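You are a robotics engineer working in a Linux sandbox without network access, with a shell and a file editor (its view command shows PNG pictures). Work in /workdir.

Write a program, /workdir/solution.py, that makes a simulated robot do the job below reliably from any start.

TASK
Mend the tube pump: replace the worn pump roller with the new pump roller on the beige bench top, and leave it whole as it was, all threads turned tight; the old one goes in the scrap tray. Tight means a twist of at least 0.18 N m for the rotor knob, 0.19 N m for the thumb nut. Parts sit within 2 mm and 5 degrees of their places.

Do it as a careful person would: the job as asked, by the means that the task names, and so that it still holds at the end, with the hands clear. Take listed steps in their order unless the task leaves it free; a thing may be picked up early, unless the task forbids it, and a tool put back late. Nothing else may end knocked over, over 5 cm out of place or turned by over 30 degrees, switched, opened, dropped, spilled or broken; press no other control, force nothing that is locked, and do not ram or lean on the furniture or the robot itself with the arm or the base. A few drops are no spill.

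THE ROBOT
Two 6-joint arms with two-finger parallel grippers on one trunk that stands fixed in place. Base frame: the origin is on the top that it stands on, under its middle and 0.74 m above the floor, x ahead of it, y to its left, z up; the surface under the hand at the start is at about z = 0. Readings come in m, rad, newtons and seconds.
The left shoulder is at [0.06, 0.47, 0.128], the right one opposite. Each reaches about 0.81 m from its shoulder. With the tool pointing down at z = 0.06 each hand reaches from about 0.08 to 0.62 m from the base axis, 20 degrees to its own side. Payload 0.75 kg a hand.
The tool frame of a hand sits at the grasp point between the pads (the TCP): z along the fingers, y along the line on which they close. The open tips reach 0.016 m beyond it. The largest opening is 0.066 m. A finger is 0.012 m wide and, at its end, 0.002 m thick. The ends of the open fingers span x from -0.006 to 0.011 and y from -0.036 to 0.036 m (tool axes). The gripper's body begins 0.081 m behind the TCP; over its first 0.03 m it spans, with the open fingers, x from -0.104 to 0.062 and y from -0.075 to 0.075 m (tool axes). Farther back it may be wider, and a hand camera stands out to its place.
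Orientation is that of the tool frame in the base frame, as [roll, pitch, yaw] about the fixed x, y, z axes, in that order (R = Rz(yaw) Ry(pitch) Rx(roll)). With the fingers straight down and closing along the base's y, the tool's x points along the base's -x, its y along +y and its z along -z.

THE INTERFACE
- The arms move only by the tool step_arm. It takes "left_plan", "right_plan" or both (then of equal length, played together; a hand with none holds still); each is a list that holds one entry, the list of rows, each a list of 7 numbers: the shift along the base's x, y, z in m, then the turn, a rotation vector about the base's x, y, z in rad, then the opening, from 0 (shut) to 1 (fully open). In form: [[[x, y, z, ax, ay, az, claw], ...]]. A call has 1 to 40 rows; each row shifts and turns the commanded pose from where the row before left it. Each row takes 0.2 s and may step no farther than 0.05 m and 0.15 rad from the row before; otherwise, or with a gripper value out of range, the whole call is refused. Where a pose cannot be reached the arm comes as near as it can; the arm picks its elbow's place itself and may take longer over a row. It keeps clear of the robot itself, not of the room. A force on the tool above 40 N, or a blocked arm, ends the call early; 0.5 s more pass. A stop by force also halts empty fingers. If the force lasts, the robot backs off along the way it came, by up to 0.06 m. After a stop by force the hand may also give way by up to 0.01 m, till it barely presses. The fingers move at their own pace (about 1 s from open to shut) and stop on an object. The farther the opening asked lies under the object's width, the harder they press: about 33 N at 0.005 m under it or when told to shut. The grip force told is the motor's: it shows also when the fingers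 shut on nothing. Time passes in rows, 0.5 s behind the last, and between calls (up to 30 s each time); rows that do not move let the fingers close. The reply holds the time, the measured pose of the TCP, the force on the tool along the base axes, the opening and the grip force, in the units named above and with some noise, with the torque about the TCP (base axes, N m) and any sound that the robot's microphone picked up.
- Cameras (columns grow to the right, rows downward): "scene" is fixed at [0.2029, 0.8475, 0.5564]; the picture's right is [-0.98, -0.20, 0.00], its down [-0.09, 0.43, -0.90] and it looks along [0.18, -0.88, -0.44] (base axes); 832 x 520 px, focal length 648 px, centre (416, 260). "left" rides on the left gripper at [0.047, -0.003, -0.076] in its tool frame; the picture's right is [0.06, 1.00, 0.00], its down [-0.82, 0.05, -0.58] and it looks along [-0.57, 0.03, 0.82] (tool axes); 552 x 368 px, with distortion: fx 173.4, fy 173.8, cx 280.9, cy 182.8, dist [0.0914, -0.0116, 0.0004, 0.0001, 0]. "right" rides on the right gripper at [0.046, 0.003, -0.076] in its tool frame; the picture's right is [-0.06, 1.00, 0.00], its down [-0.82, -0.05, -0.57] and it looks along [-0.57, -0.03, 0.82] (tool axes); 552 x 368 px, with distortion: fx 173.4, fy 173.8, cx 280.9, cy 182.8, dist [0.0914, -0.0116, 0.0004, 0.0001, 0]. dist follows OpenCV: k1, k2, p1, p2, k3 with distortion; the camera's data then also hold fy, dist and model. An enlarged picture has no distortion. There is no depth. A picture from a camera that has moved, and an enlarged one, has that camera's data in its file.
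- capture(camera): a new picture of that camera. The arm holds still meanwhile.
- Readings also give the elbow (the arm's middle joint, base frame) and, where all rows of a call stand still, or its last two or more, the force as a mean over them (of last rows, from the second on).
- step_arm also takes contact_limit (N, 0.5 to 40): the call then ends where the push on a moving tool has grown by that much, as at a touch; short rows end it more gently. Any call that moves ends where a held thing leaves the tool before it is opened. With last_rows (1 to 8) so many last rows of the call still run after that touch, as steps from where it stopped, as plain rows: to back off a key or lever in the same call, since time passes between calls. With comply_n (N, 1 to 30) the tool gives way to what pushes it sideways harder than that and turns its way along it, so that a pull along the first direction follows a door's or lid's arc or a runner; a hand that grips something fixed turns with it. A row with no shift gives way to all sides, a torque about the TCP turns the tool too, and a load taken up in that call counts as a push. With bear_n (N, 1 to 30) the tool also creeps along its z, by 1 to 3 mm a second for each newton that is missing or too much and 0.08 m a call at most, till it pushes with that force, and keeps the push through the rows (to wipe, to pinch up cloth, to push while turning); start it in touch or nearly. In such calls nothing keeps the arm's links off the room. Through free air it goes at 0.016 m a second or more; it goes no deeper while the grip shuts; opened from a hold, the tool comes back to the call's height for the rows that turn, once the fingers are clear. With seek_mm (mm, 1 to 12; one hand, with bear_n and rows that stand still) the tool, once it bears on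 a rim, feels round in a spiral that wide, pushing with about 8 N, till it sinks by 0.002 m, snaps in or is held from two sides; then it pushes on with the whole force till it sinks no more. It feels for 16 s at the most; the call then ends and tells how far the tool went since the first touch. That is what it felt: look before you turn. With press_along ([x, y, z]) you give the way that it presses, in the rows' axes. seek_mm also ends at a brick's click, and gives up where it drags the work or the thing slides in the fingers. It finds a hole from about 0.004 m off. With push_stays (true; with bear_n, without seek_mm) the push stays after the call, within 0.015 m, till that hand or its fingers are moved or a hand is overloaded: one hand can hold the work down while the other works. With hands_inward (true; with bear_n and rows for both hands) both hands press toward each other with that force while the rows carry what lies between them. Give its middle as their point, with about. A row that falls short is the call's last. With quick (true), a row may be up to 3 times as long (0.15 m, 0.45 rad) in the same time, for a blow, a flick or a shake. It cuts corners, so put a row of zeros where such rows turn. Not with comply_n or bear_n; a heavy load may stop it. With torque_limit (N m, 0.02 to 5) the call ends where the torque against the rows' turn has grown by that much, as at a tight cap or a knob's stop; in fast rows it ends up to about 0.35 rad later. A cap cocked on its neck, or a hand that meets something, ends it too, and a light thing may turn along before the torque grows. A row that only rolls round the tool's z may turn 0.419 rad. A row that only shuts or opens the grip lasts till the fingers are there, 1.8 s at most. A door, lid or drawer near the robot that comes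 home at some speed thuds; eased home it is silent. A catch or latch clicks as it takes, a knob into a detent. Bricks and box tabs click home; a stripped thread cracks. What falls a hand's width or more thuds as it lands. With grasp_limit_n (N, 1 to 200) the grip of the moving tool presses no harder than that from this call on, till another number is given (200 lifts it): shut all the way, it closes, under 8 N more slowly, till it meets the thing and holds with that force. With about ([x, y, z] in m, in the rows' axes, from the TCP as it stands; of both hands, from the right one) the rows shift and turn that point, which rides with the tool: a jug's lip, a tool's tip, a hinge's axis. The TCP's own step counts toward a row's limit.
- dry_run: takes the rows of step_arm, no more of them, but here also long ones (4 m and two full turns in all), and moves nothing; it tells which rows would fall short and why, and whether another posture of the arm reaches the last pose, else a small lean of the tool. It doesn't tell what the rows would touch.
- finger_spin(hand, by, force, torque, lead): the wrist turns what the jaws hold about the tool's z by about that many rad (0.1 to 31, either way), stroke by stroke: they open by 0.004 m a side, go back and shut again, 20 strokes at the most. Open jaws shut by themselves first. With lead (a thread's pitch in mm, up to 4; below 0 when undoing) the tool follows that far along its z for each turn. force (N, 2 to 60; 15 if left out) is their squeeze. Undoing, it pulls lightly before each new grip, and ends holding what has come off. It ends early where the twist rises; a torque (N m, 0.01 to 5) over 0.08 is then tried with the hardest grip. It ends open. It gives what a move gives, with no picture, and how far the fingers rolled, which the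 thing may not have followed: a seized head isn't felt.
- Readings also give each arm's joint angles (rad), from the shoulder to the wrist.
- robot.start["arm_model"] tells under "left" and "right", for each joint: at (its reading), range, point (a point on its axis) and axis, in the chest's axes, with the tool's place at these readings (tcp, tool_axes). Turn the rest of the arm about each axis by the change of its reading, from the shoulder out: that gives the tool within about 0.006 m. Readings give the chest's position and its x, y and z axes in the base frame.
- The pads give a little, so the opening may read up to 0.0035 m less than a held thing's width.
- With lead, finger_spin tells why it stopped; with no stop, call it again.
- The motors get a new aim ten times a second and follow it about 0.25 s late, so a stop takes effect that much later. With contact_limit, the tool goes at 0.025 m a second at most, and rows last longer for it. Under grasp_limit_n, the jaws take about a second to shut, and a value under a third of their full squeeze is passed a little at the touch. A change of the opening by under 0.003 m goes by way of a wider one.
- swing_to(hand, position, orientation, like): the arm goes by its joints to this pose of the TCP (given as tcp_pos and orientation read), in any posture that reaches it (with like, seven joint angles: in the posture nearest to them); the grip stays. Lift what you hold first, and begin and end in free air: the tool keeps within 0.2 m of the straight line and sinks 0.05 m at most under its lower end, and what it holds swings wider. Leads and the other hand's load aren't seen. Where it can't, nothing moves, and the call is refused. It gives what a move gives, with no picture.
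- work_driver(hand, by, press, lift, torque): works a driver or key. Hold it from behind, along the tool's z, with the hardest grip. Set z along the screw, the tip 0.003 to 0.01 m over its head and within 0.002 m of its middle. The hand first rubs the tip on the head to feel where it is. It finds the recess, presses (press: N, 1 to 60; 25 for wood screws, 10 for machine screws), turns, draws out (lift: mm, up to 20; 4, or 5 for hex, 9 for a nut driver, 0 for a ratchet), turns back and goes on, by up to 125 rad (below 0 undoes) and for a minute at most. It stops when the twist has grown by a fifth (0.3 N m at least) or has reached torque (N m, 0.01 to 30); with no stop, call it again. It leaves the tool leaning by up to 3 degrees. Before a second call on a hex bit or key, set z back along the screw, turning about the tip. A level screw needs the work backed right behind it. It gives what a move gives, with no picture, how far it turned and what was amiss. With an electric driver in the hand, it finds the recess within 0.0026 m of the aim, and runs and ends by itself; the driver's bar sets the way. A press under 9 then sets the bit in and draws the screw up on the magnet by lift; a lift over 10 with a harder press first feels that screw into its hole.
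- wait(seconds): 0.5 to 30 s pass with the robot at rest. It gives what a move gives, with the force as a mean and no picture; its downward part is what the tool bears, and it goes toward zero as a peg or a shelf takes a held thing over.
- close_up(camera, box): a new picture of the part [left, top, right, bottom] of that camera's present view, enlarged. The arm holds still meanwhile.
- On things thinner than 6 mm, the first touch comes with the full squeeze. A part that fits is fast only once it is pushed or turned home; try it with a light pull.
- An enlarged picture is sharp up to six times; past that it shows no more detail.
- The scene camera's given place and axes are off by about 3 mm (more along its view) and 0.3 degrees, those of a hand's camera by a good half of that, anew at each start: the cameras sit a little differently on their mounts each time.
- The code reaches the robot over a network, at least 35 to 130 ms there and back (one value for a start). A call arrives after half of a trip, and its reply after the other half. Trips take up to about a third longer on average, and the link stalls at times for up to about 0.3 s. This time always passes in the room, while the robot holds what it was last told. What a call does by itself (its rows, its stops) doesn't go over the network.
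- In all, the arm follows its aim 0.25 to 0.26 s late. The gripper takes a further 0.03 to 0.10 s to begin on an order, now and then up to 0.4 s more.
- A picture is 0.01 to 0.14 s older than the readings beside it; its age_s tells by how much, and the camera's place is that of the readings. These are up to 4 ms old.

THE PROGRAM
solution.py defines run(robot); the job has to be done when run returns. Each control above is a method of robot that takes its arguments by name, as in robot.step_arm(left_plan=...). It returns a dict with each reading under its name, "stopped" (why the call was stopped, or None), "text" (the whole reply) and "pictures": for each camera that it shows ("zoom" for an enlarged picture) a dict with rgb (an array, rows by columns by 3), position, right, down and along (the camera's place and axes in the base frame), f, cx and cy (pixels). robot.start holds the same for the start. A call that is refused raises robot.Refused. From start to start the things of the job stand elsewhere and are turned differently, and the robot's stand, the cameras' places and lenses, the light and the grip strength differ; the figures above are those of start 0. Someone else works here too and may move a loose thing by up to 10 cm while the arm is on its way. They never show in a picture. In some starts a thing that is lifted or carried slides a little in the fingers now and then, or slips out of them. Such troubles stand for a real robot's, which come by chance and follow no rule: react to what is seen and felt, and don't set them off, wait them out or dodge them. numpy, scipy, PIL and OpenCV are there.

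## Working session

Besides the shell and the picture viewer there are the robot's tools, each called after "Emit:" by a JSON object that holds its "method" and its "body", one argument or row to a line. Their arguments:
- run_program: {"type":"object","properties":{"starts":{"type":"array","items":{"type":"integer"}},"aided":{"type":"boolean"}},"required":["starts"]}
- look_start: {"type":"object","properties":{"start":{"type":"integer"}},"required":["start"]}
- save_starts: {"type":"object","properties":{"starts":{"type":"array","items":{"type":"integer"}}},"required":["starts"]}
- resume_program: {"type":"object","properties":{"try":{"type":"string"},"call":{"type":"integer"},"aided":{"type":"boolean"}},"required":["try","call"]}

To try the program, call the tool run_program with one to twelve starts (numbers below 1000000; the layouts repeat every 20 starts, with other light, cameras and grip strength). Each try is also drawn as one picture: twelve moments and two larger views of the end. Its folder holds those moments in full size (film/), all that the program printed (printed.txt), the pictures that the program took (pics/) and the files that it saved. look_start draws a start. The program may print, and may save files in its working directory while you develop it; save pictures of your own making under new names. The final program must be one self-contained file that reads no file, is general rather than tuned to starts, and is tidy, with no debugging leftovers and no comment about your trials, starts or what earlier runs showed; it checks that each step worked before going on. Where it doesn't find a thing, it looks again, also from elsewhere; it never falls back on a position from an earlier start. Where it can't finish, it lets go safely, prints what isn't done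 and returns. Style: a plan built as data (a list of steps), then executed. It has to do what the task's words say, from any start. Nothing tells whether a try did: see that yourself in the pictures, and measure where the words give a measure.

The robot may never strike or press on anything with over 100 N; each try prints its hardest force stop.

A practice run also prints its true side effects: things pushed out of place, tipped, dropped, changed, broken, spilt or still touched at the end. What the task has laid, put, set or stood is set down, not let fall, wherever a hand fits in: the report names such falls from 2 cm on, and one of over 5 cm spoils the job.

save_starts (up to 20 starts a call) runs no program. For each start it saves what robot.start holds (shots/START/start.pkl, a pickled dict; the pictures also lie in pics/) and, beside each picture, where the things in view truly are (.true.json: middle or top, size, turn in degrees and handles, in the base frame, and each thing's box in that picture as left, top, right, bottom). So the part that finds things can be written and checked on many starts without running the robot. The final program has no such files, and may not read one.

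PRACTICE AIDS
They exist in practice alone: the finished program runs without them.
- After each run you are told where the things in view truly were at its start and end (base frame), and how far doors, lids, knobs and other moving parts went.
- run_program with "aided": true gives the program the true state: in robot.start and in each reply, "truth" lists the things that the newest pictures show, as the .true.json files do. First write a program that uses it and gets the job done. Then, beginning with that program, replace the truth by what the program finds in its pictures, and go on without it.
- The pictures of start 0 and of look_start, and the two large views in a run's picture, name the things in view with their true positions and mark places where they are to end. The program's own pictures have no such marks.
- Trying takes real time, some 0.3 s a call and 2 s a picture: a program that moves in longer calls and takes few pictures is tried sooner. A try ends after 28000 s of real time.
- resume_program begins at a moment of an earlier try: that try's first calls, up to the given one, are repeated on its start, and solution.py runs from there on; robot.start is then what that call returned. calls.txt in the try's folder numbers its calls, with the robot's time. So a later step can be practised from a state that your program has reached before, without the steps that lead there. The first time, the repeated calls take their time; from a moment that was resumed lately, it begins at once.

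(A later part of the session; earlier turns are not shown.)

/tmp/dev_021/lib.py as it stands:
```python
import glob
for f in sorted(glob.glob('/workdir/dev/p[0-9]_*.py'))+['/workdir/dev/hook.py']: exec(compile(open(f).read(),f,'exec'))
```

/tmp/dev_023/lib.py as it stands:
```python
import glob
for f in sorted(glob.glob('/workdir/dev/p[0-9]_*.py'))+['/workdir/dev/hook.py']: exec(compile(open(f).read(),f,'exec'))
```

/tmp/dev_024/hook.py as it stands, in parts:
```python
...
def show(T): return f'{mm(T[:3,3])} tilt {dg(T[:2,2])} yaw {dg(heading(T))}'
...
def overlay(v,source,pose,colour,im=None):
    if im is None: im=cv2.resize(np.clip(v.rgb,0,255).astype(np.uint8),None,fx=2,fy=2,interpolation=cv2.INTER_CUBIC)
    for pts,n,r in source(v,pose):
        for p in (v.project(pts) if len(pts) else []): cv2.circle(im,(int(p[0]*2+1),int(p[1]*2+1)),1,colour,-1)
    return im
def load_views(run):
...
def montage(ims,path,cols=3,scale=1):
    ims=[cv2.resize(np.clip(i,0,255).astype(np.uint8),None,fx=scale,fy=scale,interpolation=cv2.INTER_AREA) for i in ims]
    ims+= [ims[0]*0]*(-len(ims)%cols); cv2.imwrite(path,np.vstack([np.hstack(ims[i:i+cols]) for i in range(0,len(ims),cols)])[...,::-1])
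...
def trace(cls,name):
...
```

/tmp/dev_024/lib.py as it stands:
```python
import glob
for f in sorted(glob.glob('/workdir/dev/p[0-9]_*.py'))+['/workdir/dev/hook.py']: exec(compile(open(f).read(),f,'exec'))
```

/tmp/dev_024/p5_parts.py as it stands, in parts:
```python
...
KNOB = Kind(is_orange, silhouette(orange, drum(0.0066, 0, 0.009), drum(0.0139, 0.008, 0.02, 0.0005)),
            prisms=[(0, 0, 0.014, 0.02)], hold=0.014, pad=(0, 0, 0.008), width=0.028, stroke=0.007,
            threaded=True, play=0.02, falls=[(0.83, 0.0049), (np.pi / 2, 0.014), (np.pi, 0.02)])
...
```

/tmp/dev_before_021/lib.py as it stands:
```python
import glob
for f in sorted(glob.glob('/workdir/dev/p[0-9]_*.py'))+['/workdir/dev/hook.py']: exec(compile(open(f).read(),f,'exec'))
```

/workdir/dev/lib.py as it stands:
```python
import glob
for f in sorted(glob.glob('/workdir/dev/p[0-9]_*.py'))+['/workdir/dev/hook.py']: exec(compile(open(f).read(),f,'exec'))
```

Emit:
{"method": "run_program", "body": {
  "starts": [40,41,44,45,46,47,49,50,52,54,56,58],
  "aided": true
}}

```text
start 40: the program ran to its end; ended at 1876 s after 1367 calls; force stops 0; side effects: none; picture: runs/024_start40/film.png
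truly, at the start (base frame, m): pump roller middle [0.416, -0.091, 0.011], turned 25.0 degrees; pump roller middle [0.329, 0.034, 0.087], turned -90.0 degrees; rotor disc middle [0.32, 0.05, 0.105], turned -90.0 degrees; pump guard middle [0.32, 0.05, 0.124], turned -90.0 degrees; rotor knob middle [0.32, 0.05, 0.122], turned -90.0 degrees; thumb nut middle [0.32, 0.1, 0.134], turned -90.0 degrees; thumb nut middle [0.32, 0.0, 0.134], turned -90.0 degrees; worn pump roller middle [0.302, 0.05, 0.087], turned -90.0 degrees; pump scrap top [0.279, -0.145, 0.004], turned -84.0 degrees; pump drive middle [0.32, 0.05, 0.06], turned -90.0 degrees; scrap tray middle [0.279, -0.145, 0.014], turned -84.0 degrees; leaflet middle [0.529, 0.193, 0.133], turned -99.0 degrees; pinion middle [0.28, -0.41, 0.011], turned -88.0 degrees
truly, at the end (base frame, m): pump roller middle [0.302, 0.051, 0.087], turned -2.0 degrees; pump roller middle [0.33, 0.035, 0.087], turned -89.0 degrees; rotor disc middle [0.32, 0.051, 0.105], turned -89.0 degrees; pump guard middle [0.321, 0.051, 0.124], turned -89.0 degrees; rotor knob middle [0.32, 0.051, 0.122], turned -119.0 degrees; thumb nut middle [0.319, 0.101, 0.134], turned 7.0 degrees; thumb nut middle [0.321, 0.001, 0.134], turned -119.0 degrees; worn pump roller middle [0.283, -0.145, 0.015], turned -100.0 degrees; pump scrap top [0.279, -0.145, 0.004], turned -84.0 degrees; pinion middle [0.28, -0.41, 0.011], turned -88.0 degrees; scrap tray middle [0.279, -0.145, 0.014], turned -84.0 degrees; clamp finger middle [0.4, -0.45, 0.018], turned -96.0 degrees; pump drive middle [0.32, 0.051, 0.06], turned -89.0 degrees
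calls | 1367 | t | 1876 | Trouble: the left arm stopped: stopped in row 12 (left hand): the held thing left the tool; the commanded pose | Trouble: staged drop of the knob | Trouble: the knob is not where it was | Trouble: the guard does not go on | Trouble: staged drop of the right nut | The pump is mended.

start 41: the program ran to its end; ended at 1422 s after 1042 calls; force stops 0; side effects: none; picture: runs/024_start41/film.png
truly, at the start (base frame, m): pump roller middle [0.237, 0.035, 0.011], turned -130.0 degrees; pump roller middle [0.379, -0.016, 0.087], turned -90.0 degrees; rotor disc middle [0.37, 0.0, 0.105], turned -90.0 degrees; pump guard middle [0.37, 0.0, 0.124], turned -90.0 degrees; rotor knob middle [0.37, 0.0, 0.122], turned -90.0 degrees; thumb nut middle [0.37, 0.05, 0.134], turned -90.0 degrees; thumb nut middle [0.37, -0.05, 0.134], turned -90.0 degrees; worn pump roller middle [0.351, 0.0, 0.087], turned -90.0 degrees; pump scrap top [0.314, -0.197, 0.004], turned -128.0 degrees; scrap tray middle [0.314, -0.197, 0.014], turned -128.0 degrees; pump drive middle [0.37, 0.0, 0.06], turned -90.0 degrees; leaflet middle [0.568, 0.123, 0.133], turned -95.0 degrees; pinion middle [0.33, -0.46, 0.011], turned -88.0 degrees; clamp finger middle [0.45, -0.5, 0.018], turned -96.0 degrees
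truly, at the end (base frame, m): pump roller middle [0.355, -0.003, 0.087], turned 150.0 degrees; pump roller middle [0.382, -0.021, 0.087], turned -95.0 degrees; rotor disc middle [0.373, -0.004, 0.105], turned -94.0 degrees; pump guard middle [0.373, -0.004, 0.124], turned -94.0 degrees; rotor knob middle [0.373, -0.004, 0.122], turned 51.0 degrees; thumb nut middle [0.377, 0.046, 0.134], turned -36.0 degrees; thumb nut middle [0.37, -0.054, 0.134], turned -71.0 degrees; worn pump roller middle [0.314, -0.196, 0.015], turned -96.0 degrees; pump scrap top [0.314, -0.197, 0.004], turned -128.0 degrees; scrap tray middle [0.314, -0.197, 0.014], turned -128.0 degrees
calls | 1039 | t | 1422 | Trouble: the new roller is not where it was | Trouble: staged drop of the knob | Trouble: staged drop of the right nut | The pump is mended.

start 44: the program ran to its end; ended at 1045 s after 704 calls; force stops 0; side effects: none; picture: runs/024_start44/film.png
truly, at the start (base frame, m): pump roller middle [0.123, 0.098, 0.011], turned 138.0 degrees; pump roller middle [0.329, 0.016, 0.087], turned -90.0 degrees; rotor disc middle [0.32, 0.0, 0.105], turned -90.0 degrees; pump guard middle [0.32, 0.0, 0.124], turned -90.0 degrees; rotor knob middle [0.32, 0.0, 0.122], turned -90.0 degrees; thumb nut middle [0.32, 0.05, 0.134], turned -90.0 degrees; thumb nut middle [0.32, -0.05, 0.134], turned -90.0 degrees; worn pump roller middle [0.301, 0.0, 0.087], turned -90.0 degrees; pump scrap top [0.243, -0.187, 0.004], turned -71.0 degrees; pump drive middle [0.32, 0.0, 0.06], turned -90.0 degrees; scrap tray middle [0.243, -0.187, 0.014], turned -71.0 degrees; leaflet middle [0.517, 0.004, 0.133], turned -90.0 degrees
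truly, at the end (base frame, m): pump roller middle [0.308, 0.007, 0.087], turned -135.0 degrees; pump roller middle [0.333, 0.028, 0.087], turned -81.0 degrees; rotor disc middle [0.326, 0.01, 0.105], turned -80.0 degrees; pump guard middle [0.39, -0.328, 0.017], turned -167.0 degrees; rotor knob middle [0.249, 0.161, 0.01], turned 157.0 degrees; thumb nut middle [0.3, 0.151, 0.022], turned -131.0 degrees; thumb nut middle [0.188, -0.064, 0.022], turned -115.0 degrees; worn pump roller middle [0.246, -0.185, 0.015], turned -55.0 degrees; pump scrap top [0.243, -0.187, 0.004], turned -71.0 degrees; pinion middle [0.28, -0.46, 0.011], turned -88.0 degrees; scrap tray middle [0.243, -0.187, 0.014], turned -71.0 degrees; clamp finger middle [0.4, -0.5, 0.018], turned -96.0 degrees
calls | 704 | t | 1045 | Trouble: staged drop of the knob | Trouble: the knob is not where it was | Trouble: the knob is not where it was | Trouble: the knob is not where it was | Trouble: the knob is not where it was | Trouble: the knob is not where it was | Not done: put on knob; tighten knob; put on guard; put on left nut; tighten left nut; put on right nut; tighte

start 45: the program ran to its end; ended at 1219 s after 805 calls; force stops 0; side effects: none; picture: runs/024_start45/film.png
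truly, at the start (base frame, m): pump roller middle [0.285, 0.039, 0.011], turned 176.0 degrees; pump roller middle [0.209, 0.097, 0.087], turned -135.0 degrees; rotor disc middle [0.191, 0.092, 0.105], turned -135.0 degrees; pump guard middle [0.191, 0.092, 0.124], turned -135.0 degrees; rotor knob middle [0.191, 0.092, 0.122], turned -135.0 degrees; thumb nut middle [0.226, 0.127, 0.134], turned -135.0 degrees; thumb nut middle [0.156, 0.057, 0.134], turned -135.0 degrees; worn pump roller middle [0.178, 0.105, 0.087], turned -135.0 degrees; pump scrap top [0.026, -0.132, 0.004], turned -143.0 degrees; pump drive middle [0.191, 0.092, 0.06], turned -135.0 degrees; leaflet middle [0.43, -0.011, 0.133], turned -133.0 degrees; leaflet middle [0.577, -0.294, 0.133], turned 45.0 degrees; clamp finger middle [0.581, -0.595, 0.018], turned 45.0 degrees
truly, at the end (base frame, m): pump roller middle [0.179, 0.105, 0.087], turned -4.0 degrees; pump roller middle [0.187, 0.074, 0.087], turned -135.0 degrees; pump roller middle [0.209, 0.096, 0.087], turned -135.0 degrees; rotor disc middle [0.192, 0.092, 0.105], turned -135.0 degrees; pump guard middle [0.288, 0.346, 0.017], turned -128.0 degrees; rotor knob middle [0.167, 0.289, 0.01], turned -9.0 degrees; thumb nut middle [0.094, 0.193, 0.022], turned 158.0 degrees; thumb nut middle [0.297, 0.193, 0.022], turned 160.0 degrees; worn pump roller middle [0.026, -0.13, 0.015], turned -131.0 degrees; pump scrap top [0.026, -0.132, 0.004], turned -143.0 degrees; pump drive middle [0.192, 0.092, 0.06], turned -135.0 degrees; scrap tray middle [0.026, -0.132, 0.014], turned -143.0 degrees; clamp finger middle [-0.106, -0.318, 0.018], turned -141.0 degrees
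calls | 805 | t | 1218 | Trouble: the new roller is not where it was | Trouble: the left arm stopped: stopped in row 8 (left hand): the held thing left the tool; the commanded pose  | Trouble: staged drop of the knob | Trouble: the knob is not where it was | Trouble: the knob is not where it was | Trouble: the knob is not where it was | Trouble: the left hand is held up | Trouble: the knob is not where it was

start 46: the program ran to its end; ended at 1672 s after 1091 calls; force stops 0; side effects: none; picture: runs/024_start46/film.png
truly, at the start (base frame, m): pump roller middle [0.336, 0.129, 0.011], turned -48.0 degrees; pump roller middle [0.379, -0.016, 0.087], turned -90.0 degrees; pump roller middle [0.379, 0.016, 0.087], turned -90.0 degrees; rotor disc middle [0.37, 0.0, 0.105], turned -90.0 degrees; pump guard middle [0.37, 0.0, 0.124], turned -90.0 degrees; rotor knob middle [0.37, 0.0, 0.122], turned -90.0 degrees; thumb nut middle [0.37, 0.05, 0.134], turned -90.0 degrees; thumb nut middle [0.37, -0.05, 0.134], turned -90.0 degrees; worn pump roller middle [0.351, 0.0, 0.087], turned -90.0 degrees; pump scrap top [0.328, -0.194, 0.004], turned -95.0 degrees; pump drive middle [0.37, 0.0, 0.06], turned -90.0 degrees; scrap tray middle [0.328, -0.194, 0.014], turned -95.0 degrees; leaflet middle [0.6, 0.02, 0.133], turned -85.0 degrees; pinion middle [0.33, -0.46, 0.011], turned -88.0 degrees
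truly, at the end (base frame, m): pump roller middle [0.354, 0.002, 0.087], turned 55.0 degrees; pump roller middle [0.381, 0.018, 0.087], turned -88.0 degrees; rotor disc middle [0.372, 0.002, 0.105], turned -89.0 degrees; pump guard middle [0.372, 0.001, 0.124], turned -88.0 degrees; rotor knob middle [0.372, 0.002, 0.122], turned 124.0 degrees; thumb nut middle [0.371, 0.052, 0.134], turned 66.0 degrees; thumb nut middle [0.333, 0.136, 0.011], turned -88.0 degrees; pump scrap top [0.328, -0.194, 0.004], turned -95.0 degrees; pinion middle [0.33, -0.46, 0.011], turned -88.0 degrees; scrap tray middle [0.328, -0.194, 0.014], turned -95.0 degrees; clamp finger middle [0.45, -0.5, 0.018], turned -96.0 degrees
calls | 1088 | t | 1672 | Trouble: the right arm stopped: stopped in row 16 (right hand): the held thing left the tool; the commanded po | Trouble: the right arm stopped: stopped in row 8 (right hand): the held thing left the tool; the commanded pos | Trouble: staged drop of the knob | Trouble: staged drop of the right nut | Trouble: the right nut is not where it was | Trouble: the right nut is not where it was | Trouble: the right nut is not where it was | Trouble: the left arm stopped: stopped in row 6 (left hand): the held thing left the tool; the commanded pose

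start 47: the program ran to its end; ended at 1305 s after 954 calls; force stops 0; side effects: none; picture: runs/024_start47/film.png
truly, at the start (base frame, m): pump roller middle [0.328, -0.094, 0.011], turned 26.0 degrees; pump roller middle [0.329, 0.034, 0.087], turned -90.0 degrees; rotor disc middle [0.32, 0.05, 0.105], turned -90.0 degrees; pump guard middle [0.32, 0.05, 0.124], turned -90.0 degrees; rotor knob middle [0.32, 0.05, 0.122], turned -90.0 degrees; thumb nut middle [0.32, 0.1, 0.134], turned -90.0 degrees; thumb nut middle [0.32, 0.0, 0.134], turned -90.0 degrees; worn pump roller middle [0.302, 0.05, 0.087], turned -90.0 degrees; pump scrap top [0.364, -0.204, 0.004], turned -108.0 degrees; pump drive middle [0.32, 0.05, 0.06], turned -90.0 degrees; scrap tray middle [0.364, -0.204, 0.014], turned -108.0 degrees; leaflet middle [0.552, 0.183, 0.133], turned -86.0 degrees; pinion middle [0.28, -0.41, 0.011], turned -88.0 degrees
truly, at the end (base frame, m): pump roller middle [0.311, 0.061, 0.087], turned -49.0 degrees; pump roller middle [0.341, 0.051, 0.087], turned -77.0 degrees; rotor disc middle [0.328, 0.065, 0.105], turned -78.0 degrees; pump guard middle [0.329, 0.065, 0.124], turned -77.0 degrees; rotor knob middle [0.329, 0.064, 0.122], turned 53.0 degrees; thumb nut middle [0.318, 0.113, 0.134], turned 3.0 degrees; thumb nut middle [0.339, 0.016, 0.134], turned -109.0 degrees; worn pump roller middle [0.37, -0.206, 0.015], turned -136.0 degrees; pump scrap top [0.364, -0.204, 0.004], turned -108.0 degrees; pinion middle [0.28, -0.41, 0.011], turned -88.0 degrees; clamp finger middle [0.4, -0.45, 0.018], turned -96.0 degrees; scrap tray middle [0.364, -0.204, 0.014], turned -108.0 degrees; pump drive middle [0.329, 0.064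, 0.06], turned -77.0 degrees
calls | 954 | t | 1305 | Trouble: staged drop of the knob | Trouble: staged drop of the right nut | The pump is mended.

start 49: the program ran to its end; ended at 1145 s after 728 calls; force stops 0; side effects: none; picture: runs/024_start49/film.png
truly, at the start (base frame, m): pump roller middle [0.213, 0.203, 0.011], turned -107.0 degrees; pump roller middle [0.329, 0.034, 0.087], turned -90.0 degrees; rotor disc middle [0.32, 0.05, 0.105], turned -90.0 degrees; pump guard middle [0.32, 0.05, 0.124], turned -90.0 degrees; rotor knob middle [0.32, 0.05, 0.122], turned -90.0 degrees; thumb nut middle [0.32, 0.1, 0.134], turned -90.0 degrees; thumb nut middle [0.32, 0.0, 0.134], turned -90.0 degrees; worn pump roller middle [0.302, 0.05, 0.087], turned -90.0 degrees; pump scrap top [0.462, -0.148, 0.004], turned -100.0 degrees; pump drive middle [0.32, 0.05, 0.06], turned -90.0 degrees; leaflet middle [0.549, 0.153, 0.133], turned -93.0 degrees; scrap tray middle [0.462, -0.148, 0.014], turned -100.0 degrees; pinion middle [0.28, -0.41, 0.011], turned -88.0 degrees
truly, at the end (base frame, m): pump roller middle [0.309, 0.058, 0.087], turned -72.0 degrees; pump roller middle [0.339, 0.047, 0.087], turned -80.0 degrees; rotor disc middle [0.327, 0.061, 0.105], turned -81.0 degrees; pump guard middle [0.282, 0.348, 0.017], turned -112.0 degrees; rotor knob middle [0.131, 0.218, 0.014], turned -39.0 degrees; thumb nut middle [0.183, 0.076, 0.022], turned 144.0 degrees; thumb nut middle [0.288, 0.179, 0.011], turned 76.0 degrees; worn pump roller middle [0.46, -0.151, 0.015], turned -97.0 degrees; pump scrap top [0.462, -0.147, 0.004], turned -100.0 degrees; pinion middle [0.28, -0.41, 0.011], turned -88.0 degrees; clamp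 finger middle [0.4, -0.45, 0.018], turned -96.0 degrees; pump drive middle [0.327, 0.061, 0.06], turned -80.0 degrees
calls | 727 | t | 1145 | Trouble: the new roller is not where it was | Trouble: staged drop of the knob | Trouble: the knob is not where it was | Trouble: the knob is not where it was | Trouble: the knob is not where it was | Trouble: the knob is not where it was | Trouble: the knob is not where it was | Not done: put on knob; tighten knob; put on guard; put on left nut; tighten left nut; put on right nut; tighte

start 50: the program ran to its end; ended at 1534 s after 1097 calls; force stops 0; side effects: none; picture: runs/024_start50/film.png
truly, at the start (base frame, m): pump roller middle [0.23, 0.203, 0.011], turned -136.0 degrees; pump roller middle [0.379, -0.016, 0.087], turned -90.0 degrees; pump roller middle [0.379, 0.016, 0.087], turned -90.0 degrees; rotor disc middle [0.37, 0.0, 0.105], turned -90.0 degrees; pump guard middle [0.37, 0.0, 0.124], turned -90.0 degrees; rotor knob middle [0.37, 0.0, 0.122], turned -90.0 degrees; thumb nut middle [0.37, 0.05, 0.134], turned -90.0 degrees; thumb nut middle [0.37, -0.05, 0.134], turned -90.0 degrees; worn pump roller middle [0.351, 0.0, 0.087], turned -90.0 degrees; pump scrap top [0.336, -0.172, 0.004], turned -53.0 degrees; scrap tray middle [0.336, -0.172, 0.014], turned -53.0 degrees; pump drive middle [0.37, 0.0, 0.06], turned -90.0 degrees; leaflet middle [0.556, 0.106, 0.133], turned -91.0 degrees; pinion middle [0.33, -0.46, 0.011], turned -88.0 degrees
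truly, at the end (base frame, m): pump roller middle [0.368, 0.019, 0.087], turned -94.0 degrees; pump roller middle [0.399, 0.013, 0.087], turned -70.0 degrees; pump roller middle [0.389, 0.043, 0.087], turned -70.0 degrees; rotor disc middle [0.385, 0.025, 0.105], turned -70.0 degrees; pump guard middle [0.385, 0.025, 0.124], turned -70.0 degrees; rotor knob middle [0.385, 0.025, 0.122], turned -22.0 degrees; thumb nut middle [0.369, 0.072, 0.134], turned -20.0 degrees; thumb nut middle [0.402, -0.022, 0.134], turned -6.0 degrees; worn pump roller middle [0.338, -0.173, 0.015], turned 95.0 degrees; pump scrap top [0.336, -0.172, 0.004], turned -53.0 degrees; scrap tray middle [0.336, -0.172, 0.014], turned -53.0 degrees
calls | 1096 | t | 1534 | Trouble: the new roller is not where it was | Trouble: staged drop of the knob | Trouble: staged drop of the right nut | Trouble: the hand has strayed from the right nut | The pump is mended.

start 52: the program ran to its end; ended at 989 s after 668 calls; force stops 0; side effects: none; picture: runs/024_start52/film.png
truly, at the start (base frame, m): pump roller middle [0.156, 0.159, 0.011], turned -167.0 degrees; pump roller middle [0.279, 0.034, 0.087], turned -90.0 degrees; rotor disc middle [0.27, 0.05, 0.105], turned -90.0 degrees; pump guard middle [0.27, 0.05, 0.124], turned -90.0 degrees; rotor knob middle [0.27, 0.05, 0.122], turned -90.0 degrees; thumb nut middle [0.27, 0.1, 0.134], turned -90.0 degrees; thumb nut middle [0.27, 0.0, 0.134], turned -90.0 degrees; worn pump roller middle [0.252, 0.05, 0.087], turned -90.0 degrees; pump scrap top [0.19, -0.139, 0.004], turned -53.0 degrees; leaflet middle [0.495, 0.19, 0.133], turned -85.0 degrees; pump drive middle [0.27, 0.05, 0.06], turned -90.0 degrees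; scrap tray middle [0.19, -0.139, 0.014], turned -53.0 degrees; pinion middle [0.23, -0.41, 0.011], turned -88.0 degrees
truly, at the end (base frame, m): pump roller middle [0.254, 0.052, 0.087], turned -107.0 degrees; pump roller middle [0.283, 0.038, 0.087], turned -87.0 degrees; rotor disc middle [0.273, 0.053, 0.105], turned -86.0 degrees; pump guard middle [0.273, 0.336, 0.017], turned -123.0 degrees; rotor knob middle [0.23, 0.201, 0.01], turned 62.0 degrees; thumb nut middle [0.268, 0.191, 0.022], turned 153.0 degrees; thumb nut middle [0.139, 0.079, 0.022], turned -117.0 degrees; worn pump roller middle [0.189, -0.14, 0.015], turned -22.0 degrees; pump scrap top [0.19, -0.139, 0.004], turned -53.0 degrees; pinion middle [0.23, -0.41, 0.011], turned -88.0 degrees; clamp finger middle [0.35, -0.45, 0.018], turned -96.0 degrees; scrap tray middle [0.19, -0.139, 0.014], turned -53.0 degrees; pump drive middle [0.273, 0.053, 0.06], turned -87.0 degrees; leaflet middle [0.495, 0.19, 0.133], turned -85.0 degrees
calls | 668 | t | 989 | Trouble: staged drop of the knob | Trouble: the knob is not where it was | Trouble: the knob is not where it was | Trouble: the knob is not where it was | Trouble: the knob is not where it was | Trouble: the knob is not where it was | Not done: put on knob; tighten knob; put on guard; put on left nut; tighten left nut; put on right nut; tighte

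start 54: the program ran to its end; ended at 1472 s after 1082 calls; force stops 0; side effects: none; picture: runs/024_start54/film.png
truly, at the start (base frame, m): pump roller middle [0.317, 0.16, 0.011], turned 169.0 degrees; pump roller middle [0.329, 0.034, 0.087], turned -90.0 degrees; pump roller middle [0.329, 0.066, 0.087], turned -90.0 degrees; rotor disc middle [0.32, 0.05, 0.105], turned -90.0 degrees; pump guard middle [0.32, 0.05, 0.124], turned -90.0 degrees; rotor knob middle [0.32, 0.05, 0.122], turned -90.0 degrees; thumb nut middle [0.32, 0.1, 0.134], turned -90.0 degrees; thumb nut middle [0.32, 0.0, 0.134], turned -90.0 degrees; worn pump roller middle [0.302, 0.05, 0.087], turned -90.0 degrees; pump scrap top [0.327, -0.215, 0.004], turned -94.0 degrees; pump drive middle [0.32, 0.05, 0.06], turned -90.0 degrees; leaflet middle [0.514, 0.181, 0.133], turned -94.0 degrees; scrap tray middle [0.327, -0.215, 0.014], turned -94.0 degrees; pinion middle [0.28, -0.41, 0.011], turned -88.0 degrees
truly, at the end (base frame, m): pump roller middle [0.302, 0.05, 0.087], turned -117.0 degrees; rotor disc middle [0.32, 0.05, 0.105], turned -91.0 degrees; pump guard middle [0.32, 0.049, 0.124], turned -90.0 degrees; rotor knob middle [0.32, 0.05, 0.122], turned -27.0 degrees; thumb nut middle [0.32, 0.1, 0.134], turned 141.0 degrees; thumb nut middle [0.32, 0.0, 0.134], turned -101.0 degrees; worn pump roller middle [0.33, -0.218, 0.015], turned -126.0 degrees; pump scrap top [0.327, -0.215, 0.004], turned -94.0 degrees; pinion middle [0.28, -0.41, 0.011], turned -88.0 degrees; scrap tray middle [0.327, -0.215, 0.014], turned -94.0 degrees; clamp finger middle [0.4, -0.45, 0.018], turned -96.0 degrees; pump drive middle [0.32, 0.05, 0.06], turned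 -90.0 degrees
calls | 1080 | t | 1472 | Trouble: staged drop of the knob | Trouble: the left nut is not where it was | Trouble: staged drop of the right nut | The pump is mended.

start 56: the program ran to its end; ended at 1744 s after 1387 calls; force stops 0; side effects: none; picture: runs/024_start56/film.png
truly, at the start (base frame, m): pump roller middle [0.427, 0.114, 0.011], turned 60.0 degrees; rotor disc middle [0.37, 0.0, 0.105], turned -90.0 degrees; pump guard middle [0.37, 0.0, 0.124], turned -90.0 degrees; rotor knob middle [0.37, 0.0, 0.122], turned -90.0 degrees; thumb nut middle [0.37, 0.05, 0.134], turned -90.0 degrees; thumb nut middle [0.37, -0.05, 0.134], turned -90.0 degrees; worn pump roller middle [0.351, 0.0, 0.087], turned -90.0 degrees; pump scrap top [0.38, -0.155, 0.004], turned -108.0 degrees; pump drive middle [0.37, 0.0, 0.06], turned -90.0 degrees; scrap tray middle [0.38, -0.155, 0.014], turned -108.0 degrees; leaflet middle [0.591, 0.082, 0.133], turned -91.0 degrees
truly, at the end (base frame, m): pump roller middle [0.356, 0.0, 0.087], turned 117.0 degrees; pump roller middle [0.385, 0.014, 0.087], turned -94.0 degrees; rotor disc middle [0.374, -0.002, 0.105], turned -94.0 degrees; pump guard middle [0.374, -0.002, 0.124], turned -94.0 degrees; rotor knob middle [0.375, -0.001, 0.122], turned -104.0 degrees; thumb nut middle [0.378, 0.048, 0.134], turned -19.0 degrees; thumb nut middle [0.045, 0.046, 0.011], turned -111.0 degrees; worn pump roller middle [0.379, -0.152, 0.015], turned -106.0 degrees; pump scrap top [0.38, -0.155, 0.004], turned -108.0 degrees; pinion middle [0.33, -0.46, 0.011], turned -88.0 degrees; scrap tray middle [0.38, -0.155, 0.014], turned -108.0 degrees
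calls | 1384 | t | 1744 | Trouble: staged drop of the knob | Trouble: the guard does not go on | Trouble: the guard does not go on | Trouble: staged drop of the right nut | Trouble: the right nut was not found within reach | Trouble: the right nut was not found within reach | Trouble: the right nut was not found within reach | Trouble: the right nut was not found within reach

start 58: the program ran to its end; ended at 1125 s after 703 calls; force stops 0; side effects: none; picture: runs/024_start58/film.png
truly, at the start (base frame, m): pump roller middle [0.272, 0.177, 0.011], turned 57.0 degrees; pump roller middle [0.379, 0.066, 0.087], turned -90.0 degrees; rotor disc middle [0.37, 0.05, 0.105], turned -90.0 degrees; pump guard middle [0.37, 0.05, 0.124], turned -90.0 degrees; rotor knob middle [0.37, 0.05, 0.122], turned -90.0 degrees; thumb nut middle [0.37, 0.1, 0.134], turned -90.0 degrees; thumb nut middle [0.37, 0.0, 0.134], turned -90.0 degrees; worn pump roller middle [0.351, 0.05, 0.087], turned -90.0 degrees; pump scrap top [0.404, -0.157, 0.004], turned -109.0 degrees; pump drive middle [0.37, 0.05, 0.06], turned -90.0 degrees; scrap tray middle [0.404, -0.157, 0.014], turned -109.0 degrees; leaflet middle [0.586, 0.063, 0.133], turned -93.0 degrees; pinion middle [0.33, -0.41, 0.011], turned -88.0 degrees
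truly, at the end (base frame, m): pump roller middle [0.358, 0.056, 0.087], turned 125.0 degrees; pump roller middle [0.383, 0.077, 0.087], turned -82.0 degrees; rotor disc middle [0.376, 0.059, 0.105], turned -82.0 degrees; pump guard middle [0.288, 0.318, 0.017], turned -147.0 degrees; rotor knob middle [0.431, 0.407, 0.014], turned -29.0 degrees; thumb nut middle [0.229, 0.088, 0.022], turned -135.0 degrees; thumb nut middle [0.375, 0.199, 0.022], turned -144.0 degrees; worn pump roller middle [0.408, -0.154, 0.015], turned 54.0 degrees; pump scrap top [0.404, -0.157, 0.004], turned -109.0 degrees; pinion middle [0.33, -0.41, 0.011], turned -88.0 degrees; clamp finger middle [0.45, -0.45, 0.018], turned -96.0 degrees; scrap tray middle [0.404, -0.157, 0.014], turned -109.0 degrees
calls | 703 | t | 1125 | Trouble: staged drop of the knob | Trouble: the knob is not where it was | Trouble: the knob is not where it was | Trouble: the knob is not where it was | Trouble: the knob is not where it was | Trouble: the knob is not where it was | Not done: put on knob; tighten knob; put on guard; put on left nut; tighten left nut; put on right nut; tighte
```

```bash
cd /workdir; for s in 44 49 52 58; do echo "#### $s"; awk '/staged drop of the knob/{f=1} f' runs/024_start$s/trace.txt | grep -v "calibrate_mount\|STATE\|=====" | grep "knob\|fit_rest" | cut -c1-150 | awk '/fit_resting/{ if(!(($1) in n)) print; n[$1]++; next} {print}' | grep -B1 "knob" | grep -v '^--' | head -24; done
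```

```text
#### 44
Trouble: staged drop of the knob
      v103 fit_resting 0.94/49 moved [4.2, 1.2, -0.5] [-0.0, 0.0, 0.0]
[493-494 t689] sight(left knob) True F[-1.0, 1.0, -1.0] gap 66.1
[491-494 t689] find(knob) 
      v104 fit_resting 0.12/5 moved [-5.2, -0.6, -0.1] [0.0, -0.0, 0.0]
[497-497 t694] best_grip(knob) 0.4335 left [0.0, 0.0, 22.0] tilt [0.0, 0.0] yaw 45.0
[497-497 t694] best_grip(knob) 0.4335 left [0.0, 0.0, 22.0] tilt [0.0, 0.0] yaw 45.0
      v105 fit_resting 0.63/62 moved [-0.3, -0.3, -2.7] [-0.0, -0.1, -0.0]
[499-500 t702] sight(left knob) True F[-2.0, 1.0, -0.0] gap 48.1
[497-500 t702] pick(knob) RAISED Trouble the knob is not where it was
Trouble: the knob is not where it was
      v123 fit_resting 0.96/51 moved [7.0, -0.2, -0.5] [-0.0, 0.0, -0.0]
[543-544 t772] sight(left knob) True F[-1.0, 2.0, -2.0] gap 65.8
[541-544 t772] find(knob) 
      v124 fit_resting 1.00/40 moved [0.2, -1.8, -0.1] [0.0, -0.0, 0.0]
[547-547 t778] best_grip(knob) 0.4300 left [0.0, 0.0, 22.0] tilt [0.0, 0.0] yaw -15.0
[547-547 t778] best_grip(knob) 0.4300 left [0.0, 0.0, 22.0] tilt [0.0, 0.0] yaw -15.0
      v125 fit_resting 0.56/55 moved [-0.4, -0.0, -3.1] [-0.1, -0.1, -0.0]
[549-550 t786] sight(left knob) True F[-1.0, 2.0, -1.0] gap 47.9
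[547-550 t786] pick(knob) RAISED Trouble the knob is not where it was
Trouble: the knob is not where it was
      v143 fit_resting 0.88/46 moved [6.7, 0.4, -0.4] [-0.0, 0.0, 0.0]
[593-594 t857] sight(left knob) True F[-0.0, 2.0, -2.0] gap 66.3
[591-594 t857] find(knob) 
#### 49
Trouble: staged drop of the knob
      v122 fit_resting 0.10/5 moved [2.3, 2.4, 0.1] [-0.0, 0.0, 0.0]
[521-522 t753] sight(right knob) False F[-3.0, -2.0, -2.0] gap 65.5
      v123 fit_resting 0.38/21 moved [0.7, -0.5, -0.1] [-0.0, -0.0, 0.0]
[524-525 t760] sight(left knob) True F[0.0, 1.0, -2.0] gap 66.1
[519-525 t760] find(knob) 
      v124 fit_resting 0.15/6 moved [6.0, 1.9, 0.1] [-0.0, 0.0, -0.0]
[528-528 t766] best_grip(knob) 1.4217 left [-10.2, -0.0, 20.9] tilt [38.3, 0.0] yaw 0.0
      v125 fit_resting 0.00/0 moved [0.0, 0.0, 0.0] [0.0, 0.0, 0.0]
[530-531 t783] sight(left knob) False F[1.0, -1.0, 2.0] gap 47.6
[528-531 t783] pick(knob) RAISED Trouble the knob is not where it was
[528-531 t783] stand_up(knob) RAISED Trouble the knob is not where it was
Trouble: the knob is not where it was
      v143 fit_resting 0.35/19 moved [-5.0, -1.5, -0.1] [0.0, -0.0, -0.0]
[572-573 t848] sight(left knob) True F[-1.0, 2.0, -2.0] gap 65.7
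[571-573 t848] find(knob) 
      v144 fit_resting 0.10/4 moved [-8.6, 2.0, -0.1] [-0.0, -0.0, -0.0]
[576-576 t854] best_grip(knob) 1.4186 left [-10.2, -0.0, 20.9] tilt [38.3, 0.0] yaw 0.0
      v145 fit_resting 0.00/0 moved [0.0, 0.0, 0.0] [0.0, 0.0, 0.0]
[578-579 t868] sight(left knob) False F[1.0, 0.0, 0.0] gap 48.0
[576-579 t868] pick(knob) RAISED Trouble the knob is not where it was
[576-579 t868] stand_up(knob) RAISED Trouble the knob is not where it was
Trouble: the knob is not where it was
      v163 fit_resting 0.40/22 moved [-6.1, -1.7, -0.0] [0.0, -0.0, 0.0]
#### 52
Trouble: staged drop of the knob
      v99 fit_resting 0.89/47 moved [-5.7, 5.1, -0.7] [-0.0, -0.0, -0.0]
[465-466 t656] sight(left knob) True F[-1.0, 1.0, -2.0] gap 66.1
[464-466 t656] find(knob) 
      v100 fit_resting 0.68/27 moved [5.9, -0.7, 0.1] [-0.0, -0.0, -0.0]
[469-469 t662] best_grip(knob) 0.2056 left [0.0, 0.0, 22.0] tilt [0.0, 0.0] yaw 45.0
[469-469 t662] best_grip(knob) 0.2056 left [0.0, 0.0, 22.0] tilt [0.0, 0.0] yaw 45.0
      v101 fit_resting 0.60/58 moved [3.1, 2.0, -3.0] [-0.1, -0.1, 0.0]
[471-472 t671] sight(left knob) True F[-0.0, 0.0, 1.0] gap 47.5
[469-472 t671] pick(knob) RAISED Trouble the knob is not where it was
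Trouble: the knob is not where it was
      v119 fit_resting 0.92/49 moved [2.6, 0.4, -0.5] [-0.0, -0.0, 0.0]
[513-514 t735] sight(left knob) True F[-0.0, 1.0, -2.0] gap 65.6
[512-514 t735] find(knob) 
      v120 fit_resting 0.57/23 moved [0.7, 0.5, 0.1] [0.0, 0.0, 0.0]
[517-517 t741] best_grip(knob) 0.2011 left [0.0, 0.0, 22.0] tilt [0.0, 0.0] yaw -15.0
[517-517 t741] best_grip(knob) 0.2011 left [0.0, 0.0, 22.0] tilt [0.0, 0.0] yaw -15.0
      v121 fit_resting 0.56/55 moved [2.1, 1.6, -3.2] [-0.0, -0.1, 0.0]
[519-520 t749] sight(left knob) True F[-1.0, 2.0, -0.0] gap 47.6
[517-520 t749] pick(knob) RAISED Trouble the knob is not where it was
Trouble: the knob is not where it was
      v139 fit_resting 0.83/45 moved [-2.3, 5.1, -0.6] [-0.0, -0.0, -0.0]
[561-562 t813] sight(left knob) True F[-2.0, 1.0, -2.0] gap 65.8
[560-562 t813] find(knob) 
#### 58
Trouble: staged drop of the knob
      v99 fit_resting 0.16/8 moved [-6.2, 9.1, 0.1] [-0.0, -0.0, -0.0]
[497-498 t718] sight(right knob) False F[-2.0, -1.0, -2.0] gap 66.0
      v100 fit_resting 0.31/16 moved [0.4, 0.9, -0.0] [-0.0, -0.0, 0.0]
[500-501 t724] sight(left knob) True F[-1.0, -0.0, -2.0] gap 65.9
[495-501 t724] find(knob) 
      v101 fit_resting 0.13/5 moved [-8.9, -9.1, -0.3] [0.0, -0.0, 0.0]
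[504-504 t730] best_grip(knob) 1.6853 left [-10.2, -0.0, 20.9] tilt [38.2, 0.0] yaw 0.0
      v102 fit_resting 0.00/0 moved [0.0, 0.0, 0.0] [0.0, 0.0, 0.0]
[506-507 t748] sight(left knob) False F[1.0, -0.0, 2.0] gap 48.0
[504-507 t748] pick(knob) RAISED Trouble the knob is not where it was
[504-507 t748] stand_up(knob) RAISED Trouble the knob is not where it was
Trouble: the knob is not where it was
      v120 fit_resting 0.29/15 moved [3.4, 0.9, -0.0] [-0.0, 0.0, 0.0]
[548-549 t818] sight(left knob) True F[-2.0, 1.0, -0.0] gap 66.0
[547-549 t818] find(knob) 
      v121 fit_resting 1.00/39 moved [1.1, -1.3, -0.0] [-0.0, -0.0, -0.0]
[552-552 t824] best_grip(knob) 1.6933 left [-10.2, -0.0, 20.9] tilt [38.2, 0.0] yaw 0.0
      v122 fit_resting 0.00/0 moved [0.0, 0.0, 0.0] [0.0, 0.0, 0.0]
[554-555 t840] sight(left knob) False F[1.0, 0.0, 0.0] gap 47.9
[552-555 t840] pick(knob) RAISED Trouble the knob is not where it was
[552-555 t840] stand_up(knob) RAISED Trouble the knob is not where it was
Trouble: the knob is not where it was
      v140 fit_resting 0.40/21 moved [2.3, 2.4, -0.0] [-0.0, -0.0, 0.0]
```

```bash
cd /workdir; cat > tmp/e2.py <<'E'
exec(open('/workdir/dev/lib.py').read())
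import sys
ims=[]
for s,ids in ((44,(103,105)),(52,(99,101)),(49,(123,125)),(58,(100,102))):
    V=load_views(f'runs/024_start{s}')
    for i in ids:
        v=V[i]; t=[x for x in v.truth if x['name']=='rotor knob']; print(s,i,t and (t[0]['centre'],t[0]['tilt']),show(v.tool))
        im=overlay(v,KNOB.edges,v.fits[0][2],(0,255,0)); im[cv2.resize(v.hidden,None,fx=2,fy=2)>0]//=2; ims.append(im)
montage(ims,'tmp/m.png',4,.33)
E
python3 tmp/e2.py; for s in 45 46 56; do echo "### $s"; grep "Trouble:\|best_grip\|parking\|Not done" runs/024_start$s/trace.txt | awk '/staged drop of the (right nut|knob)/{f=1} f' | cut -c1-150 | tail -22; done
```

```text
44 103 ([0.249, 0.161, 0.01], 180) [199.8, 233.9, 317.9] tilt [-0.5, 0.1] yaw 121.2
44 105 ([0.249, 0.161, 0.01], 180) [251.5, 160.9, 152.1] tilt [-0.4, 0.4] yaw 160.8
52 99 ([0.23, 0.201, 0.01], 180) [190.5, 267.5, 317.3] tilt [-0.5, 0.6] yaw 123.6
52 101 ([0.23, 0.201, 0.01], 180) [233.6, 202.0, 156.1] tilt [0.1, -0.1] yaw 159.3
49 123 ([0.131, 0.218, 0.014], 90) [113.6, 281.6, 317.6] tilt [-0.5, 0.5] yaw 106.9
49 125 ([0.131, 0.218, 0.014], 90) [138.7, 224.6, 156.1] tilt [-28.3, -31.9] yaw 49.9
58 100 ([0.431, 0.407, 0.014], 90) [335.7, 425.7, 315.2] tilt [-1.0, 0.1] yaw 170.9
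58 102 ([0.431, 0.407, 0.014], 90) [435.3, 418.9, 156.5] tilt [-21.5, -37.3] yaw 61.1
### 45
Trouble: staged drop of the knob
[596-596 t873] best_grip(knob) 0.1790 left [0.0, 0.0, 22.0] tilt [0.0, 0.0] yaw 30.0
[596-596 t873] best_grip(knob) 0.1790 left [0.0, 0.0, 22.0] tilt [0.0, 0.0] yaw 30.0
Trouble: the knob is not where it was
[643-643 t947] best_grip(knob) 0.1791 left [0.0, 0.0, 22.0] tilt [0.0, 0.0] yaw -60.0
[643-643 t947] best_grip(knob) 0.1791 left [0.0, 0.0, 22.0] tilt [0.0, 0.0] yaw -60.0
Trouble: the knob is not where it was
[692-692 t1025] best_grip(knob) 0.1795 left [0.0, 0.0, 22.0] tilt [0.0, 0.0] yaw -60.0
[692-692 t1025] best_grip(knob) 0.1795 left [0.0, 0.0, 22.0] tilt [0.0, 0.0] yaw -60.0
Trouble: the knob is not where it was
[739-739 t1104] best_grip(knob) 5.4634 left [-5.0, 8.7, 3.8] tilt [18.5, -32.0] yaw -60.0
Trouble: the left hand is held up
[797-797 t1200] best_grip(knob) 0.1796 left [0.0, 0.0, 22.0] tilt [0.0, 0.0] yaw -60.0
[797-797 t1200] best_grip(knob) 0.1796 left [0.0, 0.0, 22.0] tilt [0.0, 0.0] yaw -60.0
Trouble: the knob is not where it was
Not done: put on knob; tighten knob; put on guard; put on left nut; tighten left nut; put on right nut; tighten right nut; stand clear
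### 46
[676-676 t969] best_grip(guard) 0.6531 right [-0.3, 0.6, 27.5] tilt [-7.1, 12.3] yaw -60.0
[714-714 t1010] best_grip(left nut) 0.3517 left [0.0, 0.0, 40.0] tilt [0.0, 0.0] yaw 15.0
[714-714 t1010] best_grip(left nut) 0.3517 left [0.0, 0.0, 40.0] tilt [0.0, 0.0] yaw 15.0
[749-749 t1051] best_grip(left nut) 0.2351 left [0.0, 0.0, 40.0] tilt [0.0, 0.0] yaw -90.0
[815-815 t1157] best_grip(right nut) 0.3643 right [0.0, 0.0, 40.0] tilt [0.0, 0.0] yaw 135.0
[815-815 t1157] best_grip(right nut) 0.3643 right [0.0, 0.0, 40.0] tilt [0.0, 0.0] yaw 135.0
Trouble: staged drop of the right nut
[868-868 t1244] best_grip(right nut) 5.5909 left [6.0, 3.5, 24.8] tilt [-37.0, -21.4] yaw 30.0
Trouble: the right nut is not where it was
[911-911 t1326] best_grip(right nut) 5.6637 left [6.0, 3.5, 24.8] tilt [-37.0, -21.4] yaw 30.0
Trouble: the right nut is not where it was
[953-953 t1406] best_grip(right nut) 5.6809 left [6.0, 3.5, 24.8] tilt [-37.0, -21.4] yaw 30.0
Trouble: the right nut is not where it was
[995-995 t1491] best_grip(right nut) 5.6710 left [5.0, -8.7, 27.8] tilt [-18.5, 32.0] yaw 120.0
[1007-1007 t1523] parking_spot(left right nut) [248.0, 128.0, 13.0] tilt [-28.6, -49.6] yaw 150.0 F[0.0, -0.0, -1.0] gap 24.8
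Trouble: the left arm stopped: stopped in row 6 (left hand): the held thing left the tool; the commanded pose is now the measured one
[1050-1050 t1605] best_grip(right nut) 1.7884 left [-7.5, 2.0, 47.6] tilt [44.2, -11.8] yaw 165.0
[1065-1065 t1635] parking_spot(left right nut) [320.0, 144.0, 0.0] tilt [0.0, 0.0] yaw -89.2 F[1.0, 0.0, -2.0] gap 24.6
[1080-1080 t1655] best_grip(right nut) inf right [0.0, 0.0, 40.0] tilt [0.0, 0.0] yaw 0.0
[1080-1080 t1655] best_grip(right nut) 0.0941 left [0.0, 0.0, 40.0] tilt [0.0, 0.0] yaw 165.0
Trouble: the right nut is not where it was
Not done: put on right nut; tighten right nut; stand clear
### 56
[603-603 t826] best_grip(guard) 0.6436 right [-0.3, 0.6, 27.5] tilt [-7.1, 12.3] yaw -60.0
[603-603 t826] best_grip(guard) 0.6436 right [-0.3, 0.6, 27.5] tilt [-7.1, 12.3] yaw -60.0
Trouble: the guard does not go on
[754-754 t948] parking_spot(right guard) [192.0, -232.0, 0.0] tilt [0.0, 0.0] yaw 28.2 F[-2.0, -4.0, -2.0] gap 41.1
[811-811 t1033] best_grip(guard) 0.6370 right [-0.3, 0.6, 27.5] tilt [-7.1, 12.3] yaw -60.0
[811-811 t1033] best_grip(guard) 0.6370 right [-0.3, 0.6, 27.5] tilt [-7.1, 12.3] yaw -60.0
Trouble: the guard does not go on
[970-970 t1162] parking_spot(right guard) [200.0, -232.0, 0.0] tilt [0.0, 0.0] yaw 28.9 F[-2.0, -3.0, -2.0] gap 40.8
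[1026-1026 t1249] best_grip(guard) 0.6381 right [-0.3, 0.6, 27.5] tilt [-7.1, 12.3] yaw -60.0
[1026-1026 t1249] best_grip(guard) 0.6381 right [-0.3, 0.6, 27.5] tilt [-7.1, 12.3] yaw -60.0
[1072-1072 t1296] best_grip(left nut) 0.4658 left [0.0, 0.0, 40.0] tilt [0.0, 0.0] yaw 30.0
[1072-1072 t1296] best_grip(left nut) 0.4658 left [0.0, 0.0, 40.0] tilt [0.0, 0.0] yaw 30.0
[1112-1112 t1341] best_grip(left nut) 0.3773 left [0.0, 0.0, 40.0] tilt [0.0, 0.0] yaw -90.0
[1184-1184 t1443] best_grip(right nut) 0.3419 right [0.0, 0.0, 40.0] tilt [0.0, 0.0] yaw 135.0
[1184-1184 t1443] best_grip(right nut) 0.3419 right [0.0, 0.0, 40.0] tilt [0.0, 0.0] yaw 135.0
Trouble: staged drop of the right nut
Trouble: the right nut was not found within reach
Trouble: the right nut was not found within reach
Trouble: the right nut was not found within reach
Trouble: the right nut was not found within reach
Trouble: the right nut was not found within reach
Not done: put on right nut; tighten right nut; stand clear
```

View /workdir/tmp/m.png

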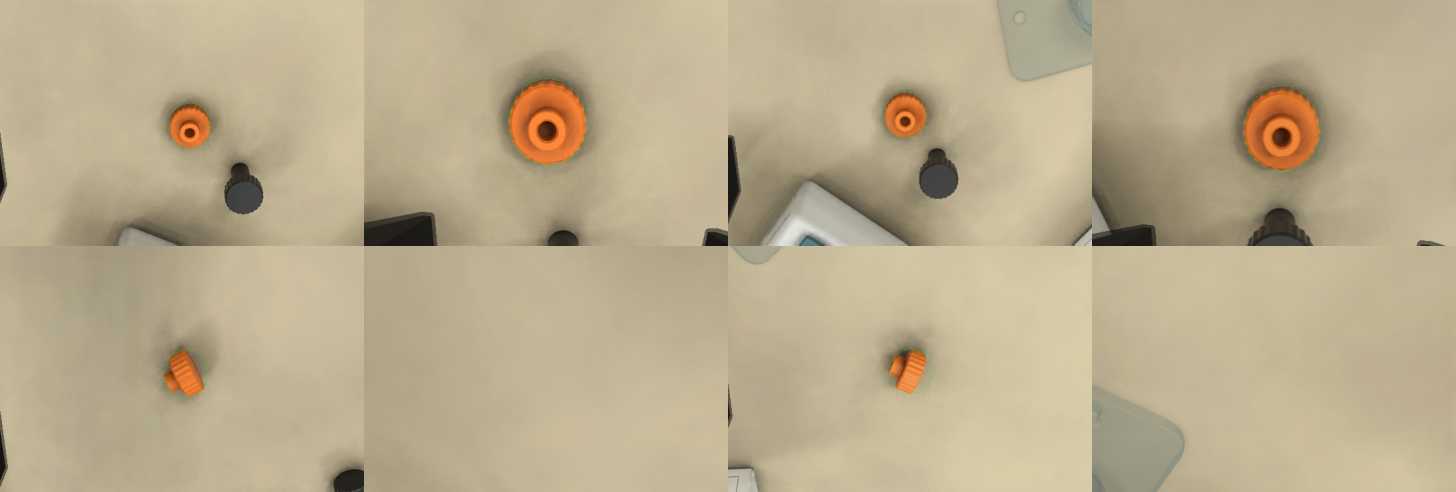

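```bash
cd /workdir; cat > tmp/pm.py <<'E'
import pickle,sys,re,numpy as np
for d in sys.argv[1:]:
    L=pickle.load(open(d+'/log.pkl','rb')); T=open(d+'/trace.txt').read().split('\n')
    steps=[(int(l.split()[-1]),l.split()[1]) for l in T if l.startswith('STATE')]
    last=None; out=[]; ln=0
    for n,name,k,r in L:
        for x in r.get('truth',[]):
            if x['name'] in('pump drive',):
                p=np.array([*x['centre'][:2],x['yaw']])
                if last is not None and (np.abs(p-last)[:2].max()>.0025 or abs(p[2]-last[2])>=3):
                    st=next((s for c,s in steps if c>=n),'?'); out.append(f'{ln}-{n} {st} {((p-last)*[1000,1000,1]).round().astype(int).tolist()}'); last=p
                if last is None: last=p
                ln=n
    print(d[5:],'; '.join(out))
E
python3 tmp/pm.py runs/024_start*
```

```text
024_start40 
024_start41 1021-1022 tighten_right_nut [3, -4, -4]
024_start44 63-64 take_off_left_nut [2, 4, 4]; 78-79 take_off_left_nut [3, 4, 3]
024_start45 
024_start46 
024_start47 51-52 take_off_left_nut [2, 3, 3]; 680-681 tighten_left_nut [2, 3, 2]; 692-693 tighten_left_nut [1, 2, 3]; 706-707 tighten_left_nut [4, 6, 5]
024_start49 58-59 take_off_left_nut [2, 3, 2]; 78-79 take_off_left_nut [1, 2, 3]; 87-88 take_off_left_nut [4, 6, 5]
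024_start50 75-76 take_off_left_nut [2, 4, 4]; 91-92 take_off_left_nut [0, 5, 4]; 172-173 take_off_right_nut [2, -3, -3]; 243-244 take_off_knob [2, 3, 2]; 256-257 take_off_knob [2, 3, 3]; 687-688 tighten_knob [1, 3, 2]; 833-834 tighten_left_nut [2, 3, 2]; 840-841 tighten_left_nut [2, 4, 4]; 846-847 tighten_left_nut [1, 3, 2]
024_start52 211-212 take_off_knob [3, 3, 3]
024_start54 
024_start56 147-148 take_off_right_nut [2, -3, -2]; 1139-1140 tighten_left_nut [3, 1, -3]
024_start58 232-233 take_off_knob [2, 3, 2]; 245-246 take_off_knob [3, 4, 4]
```

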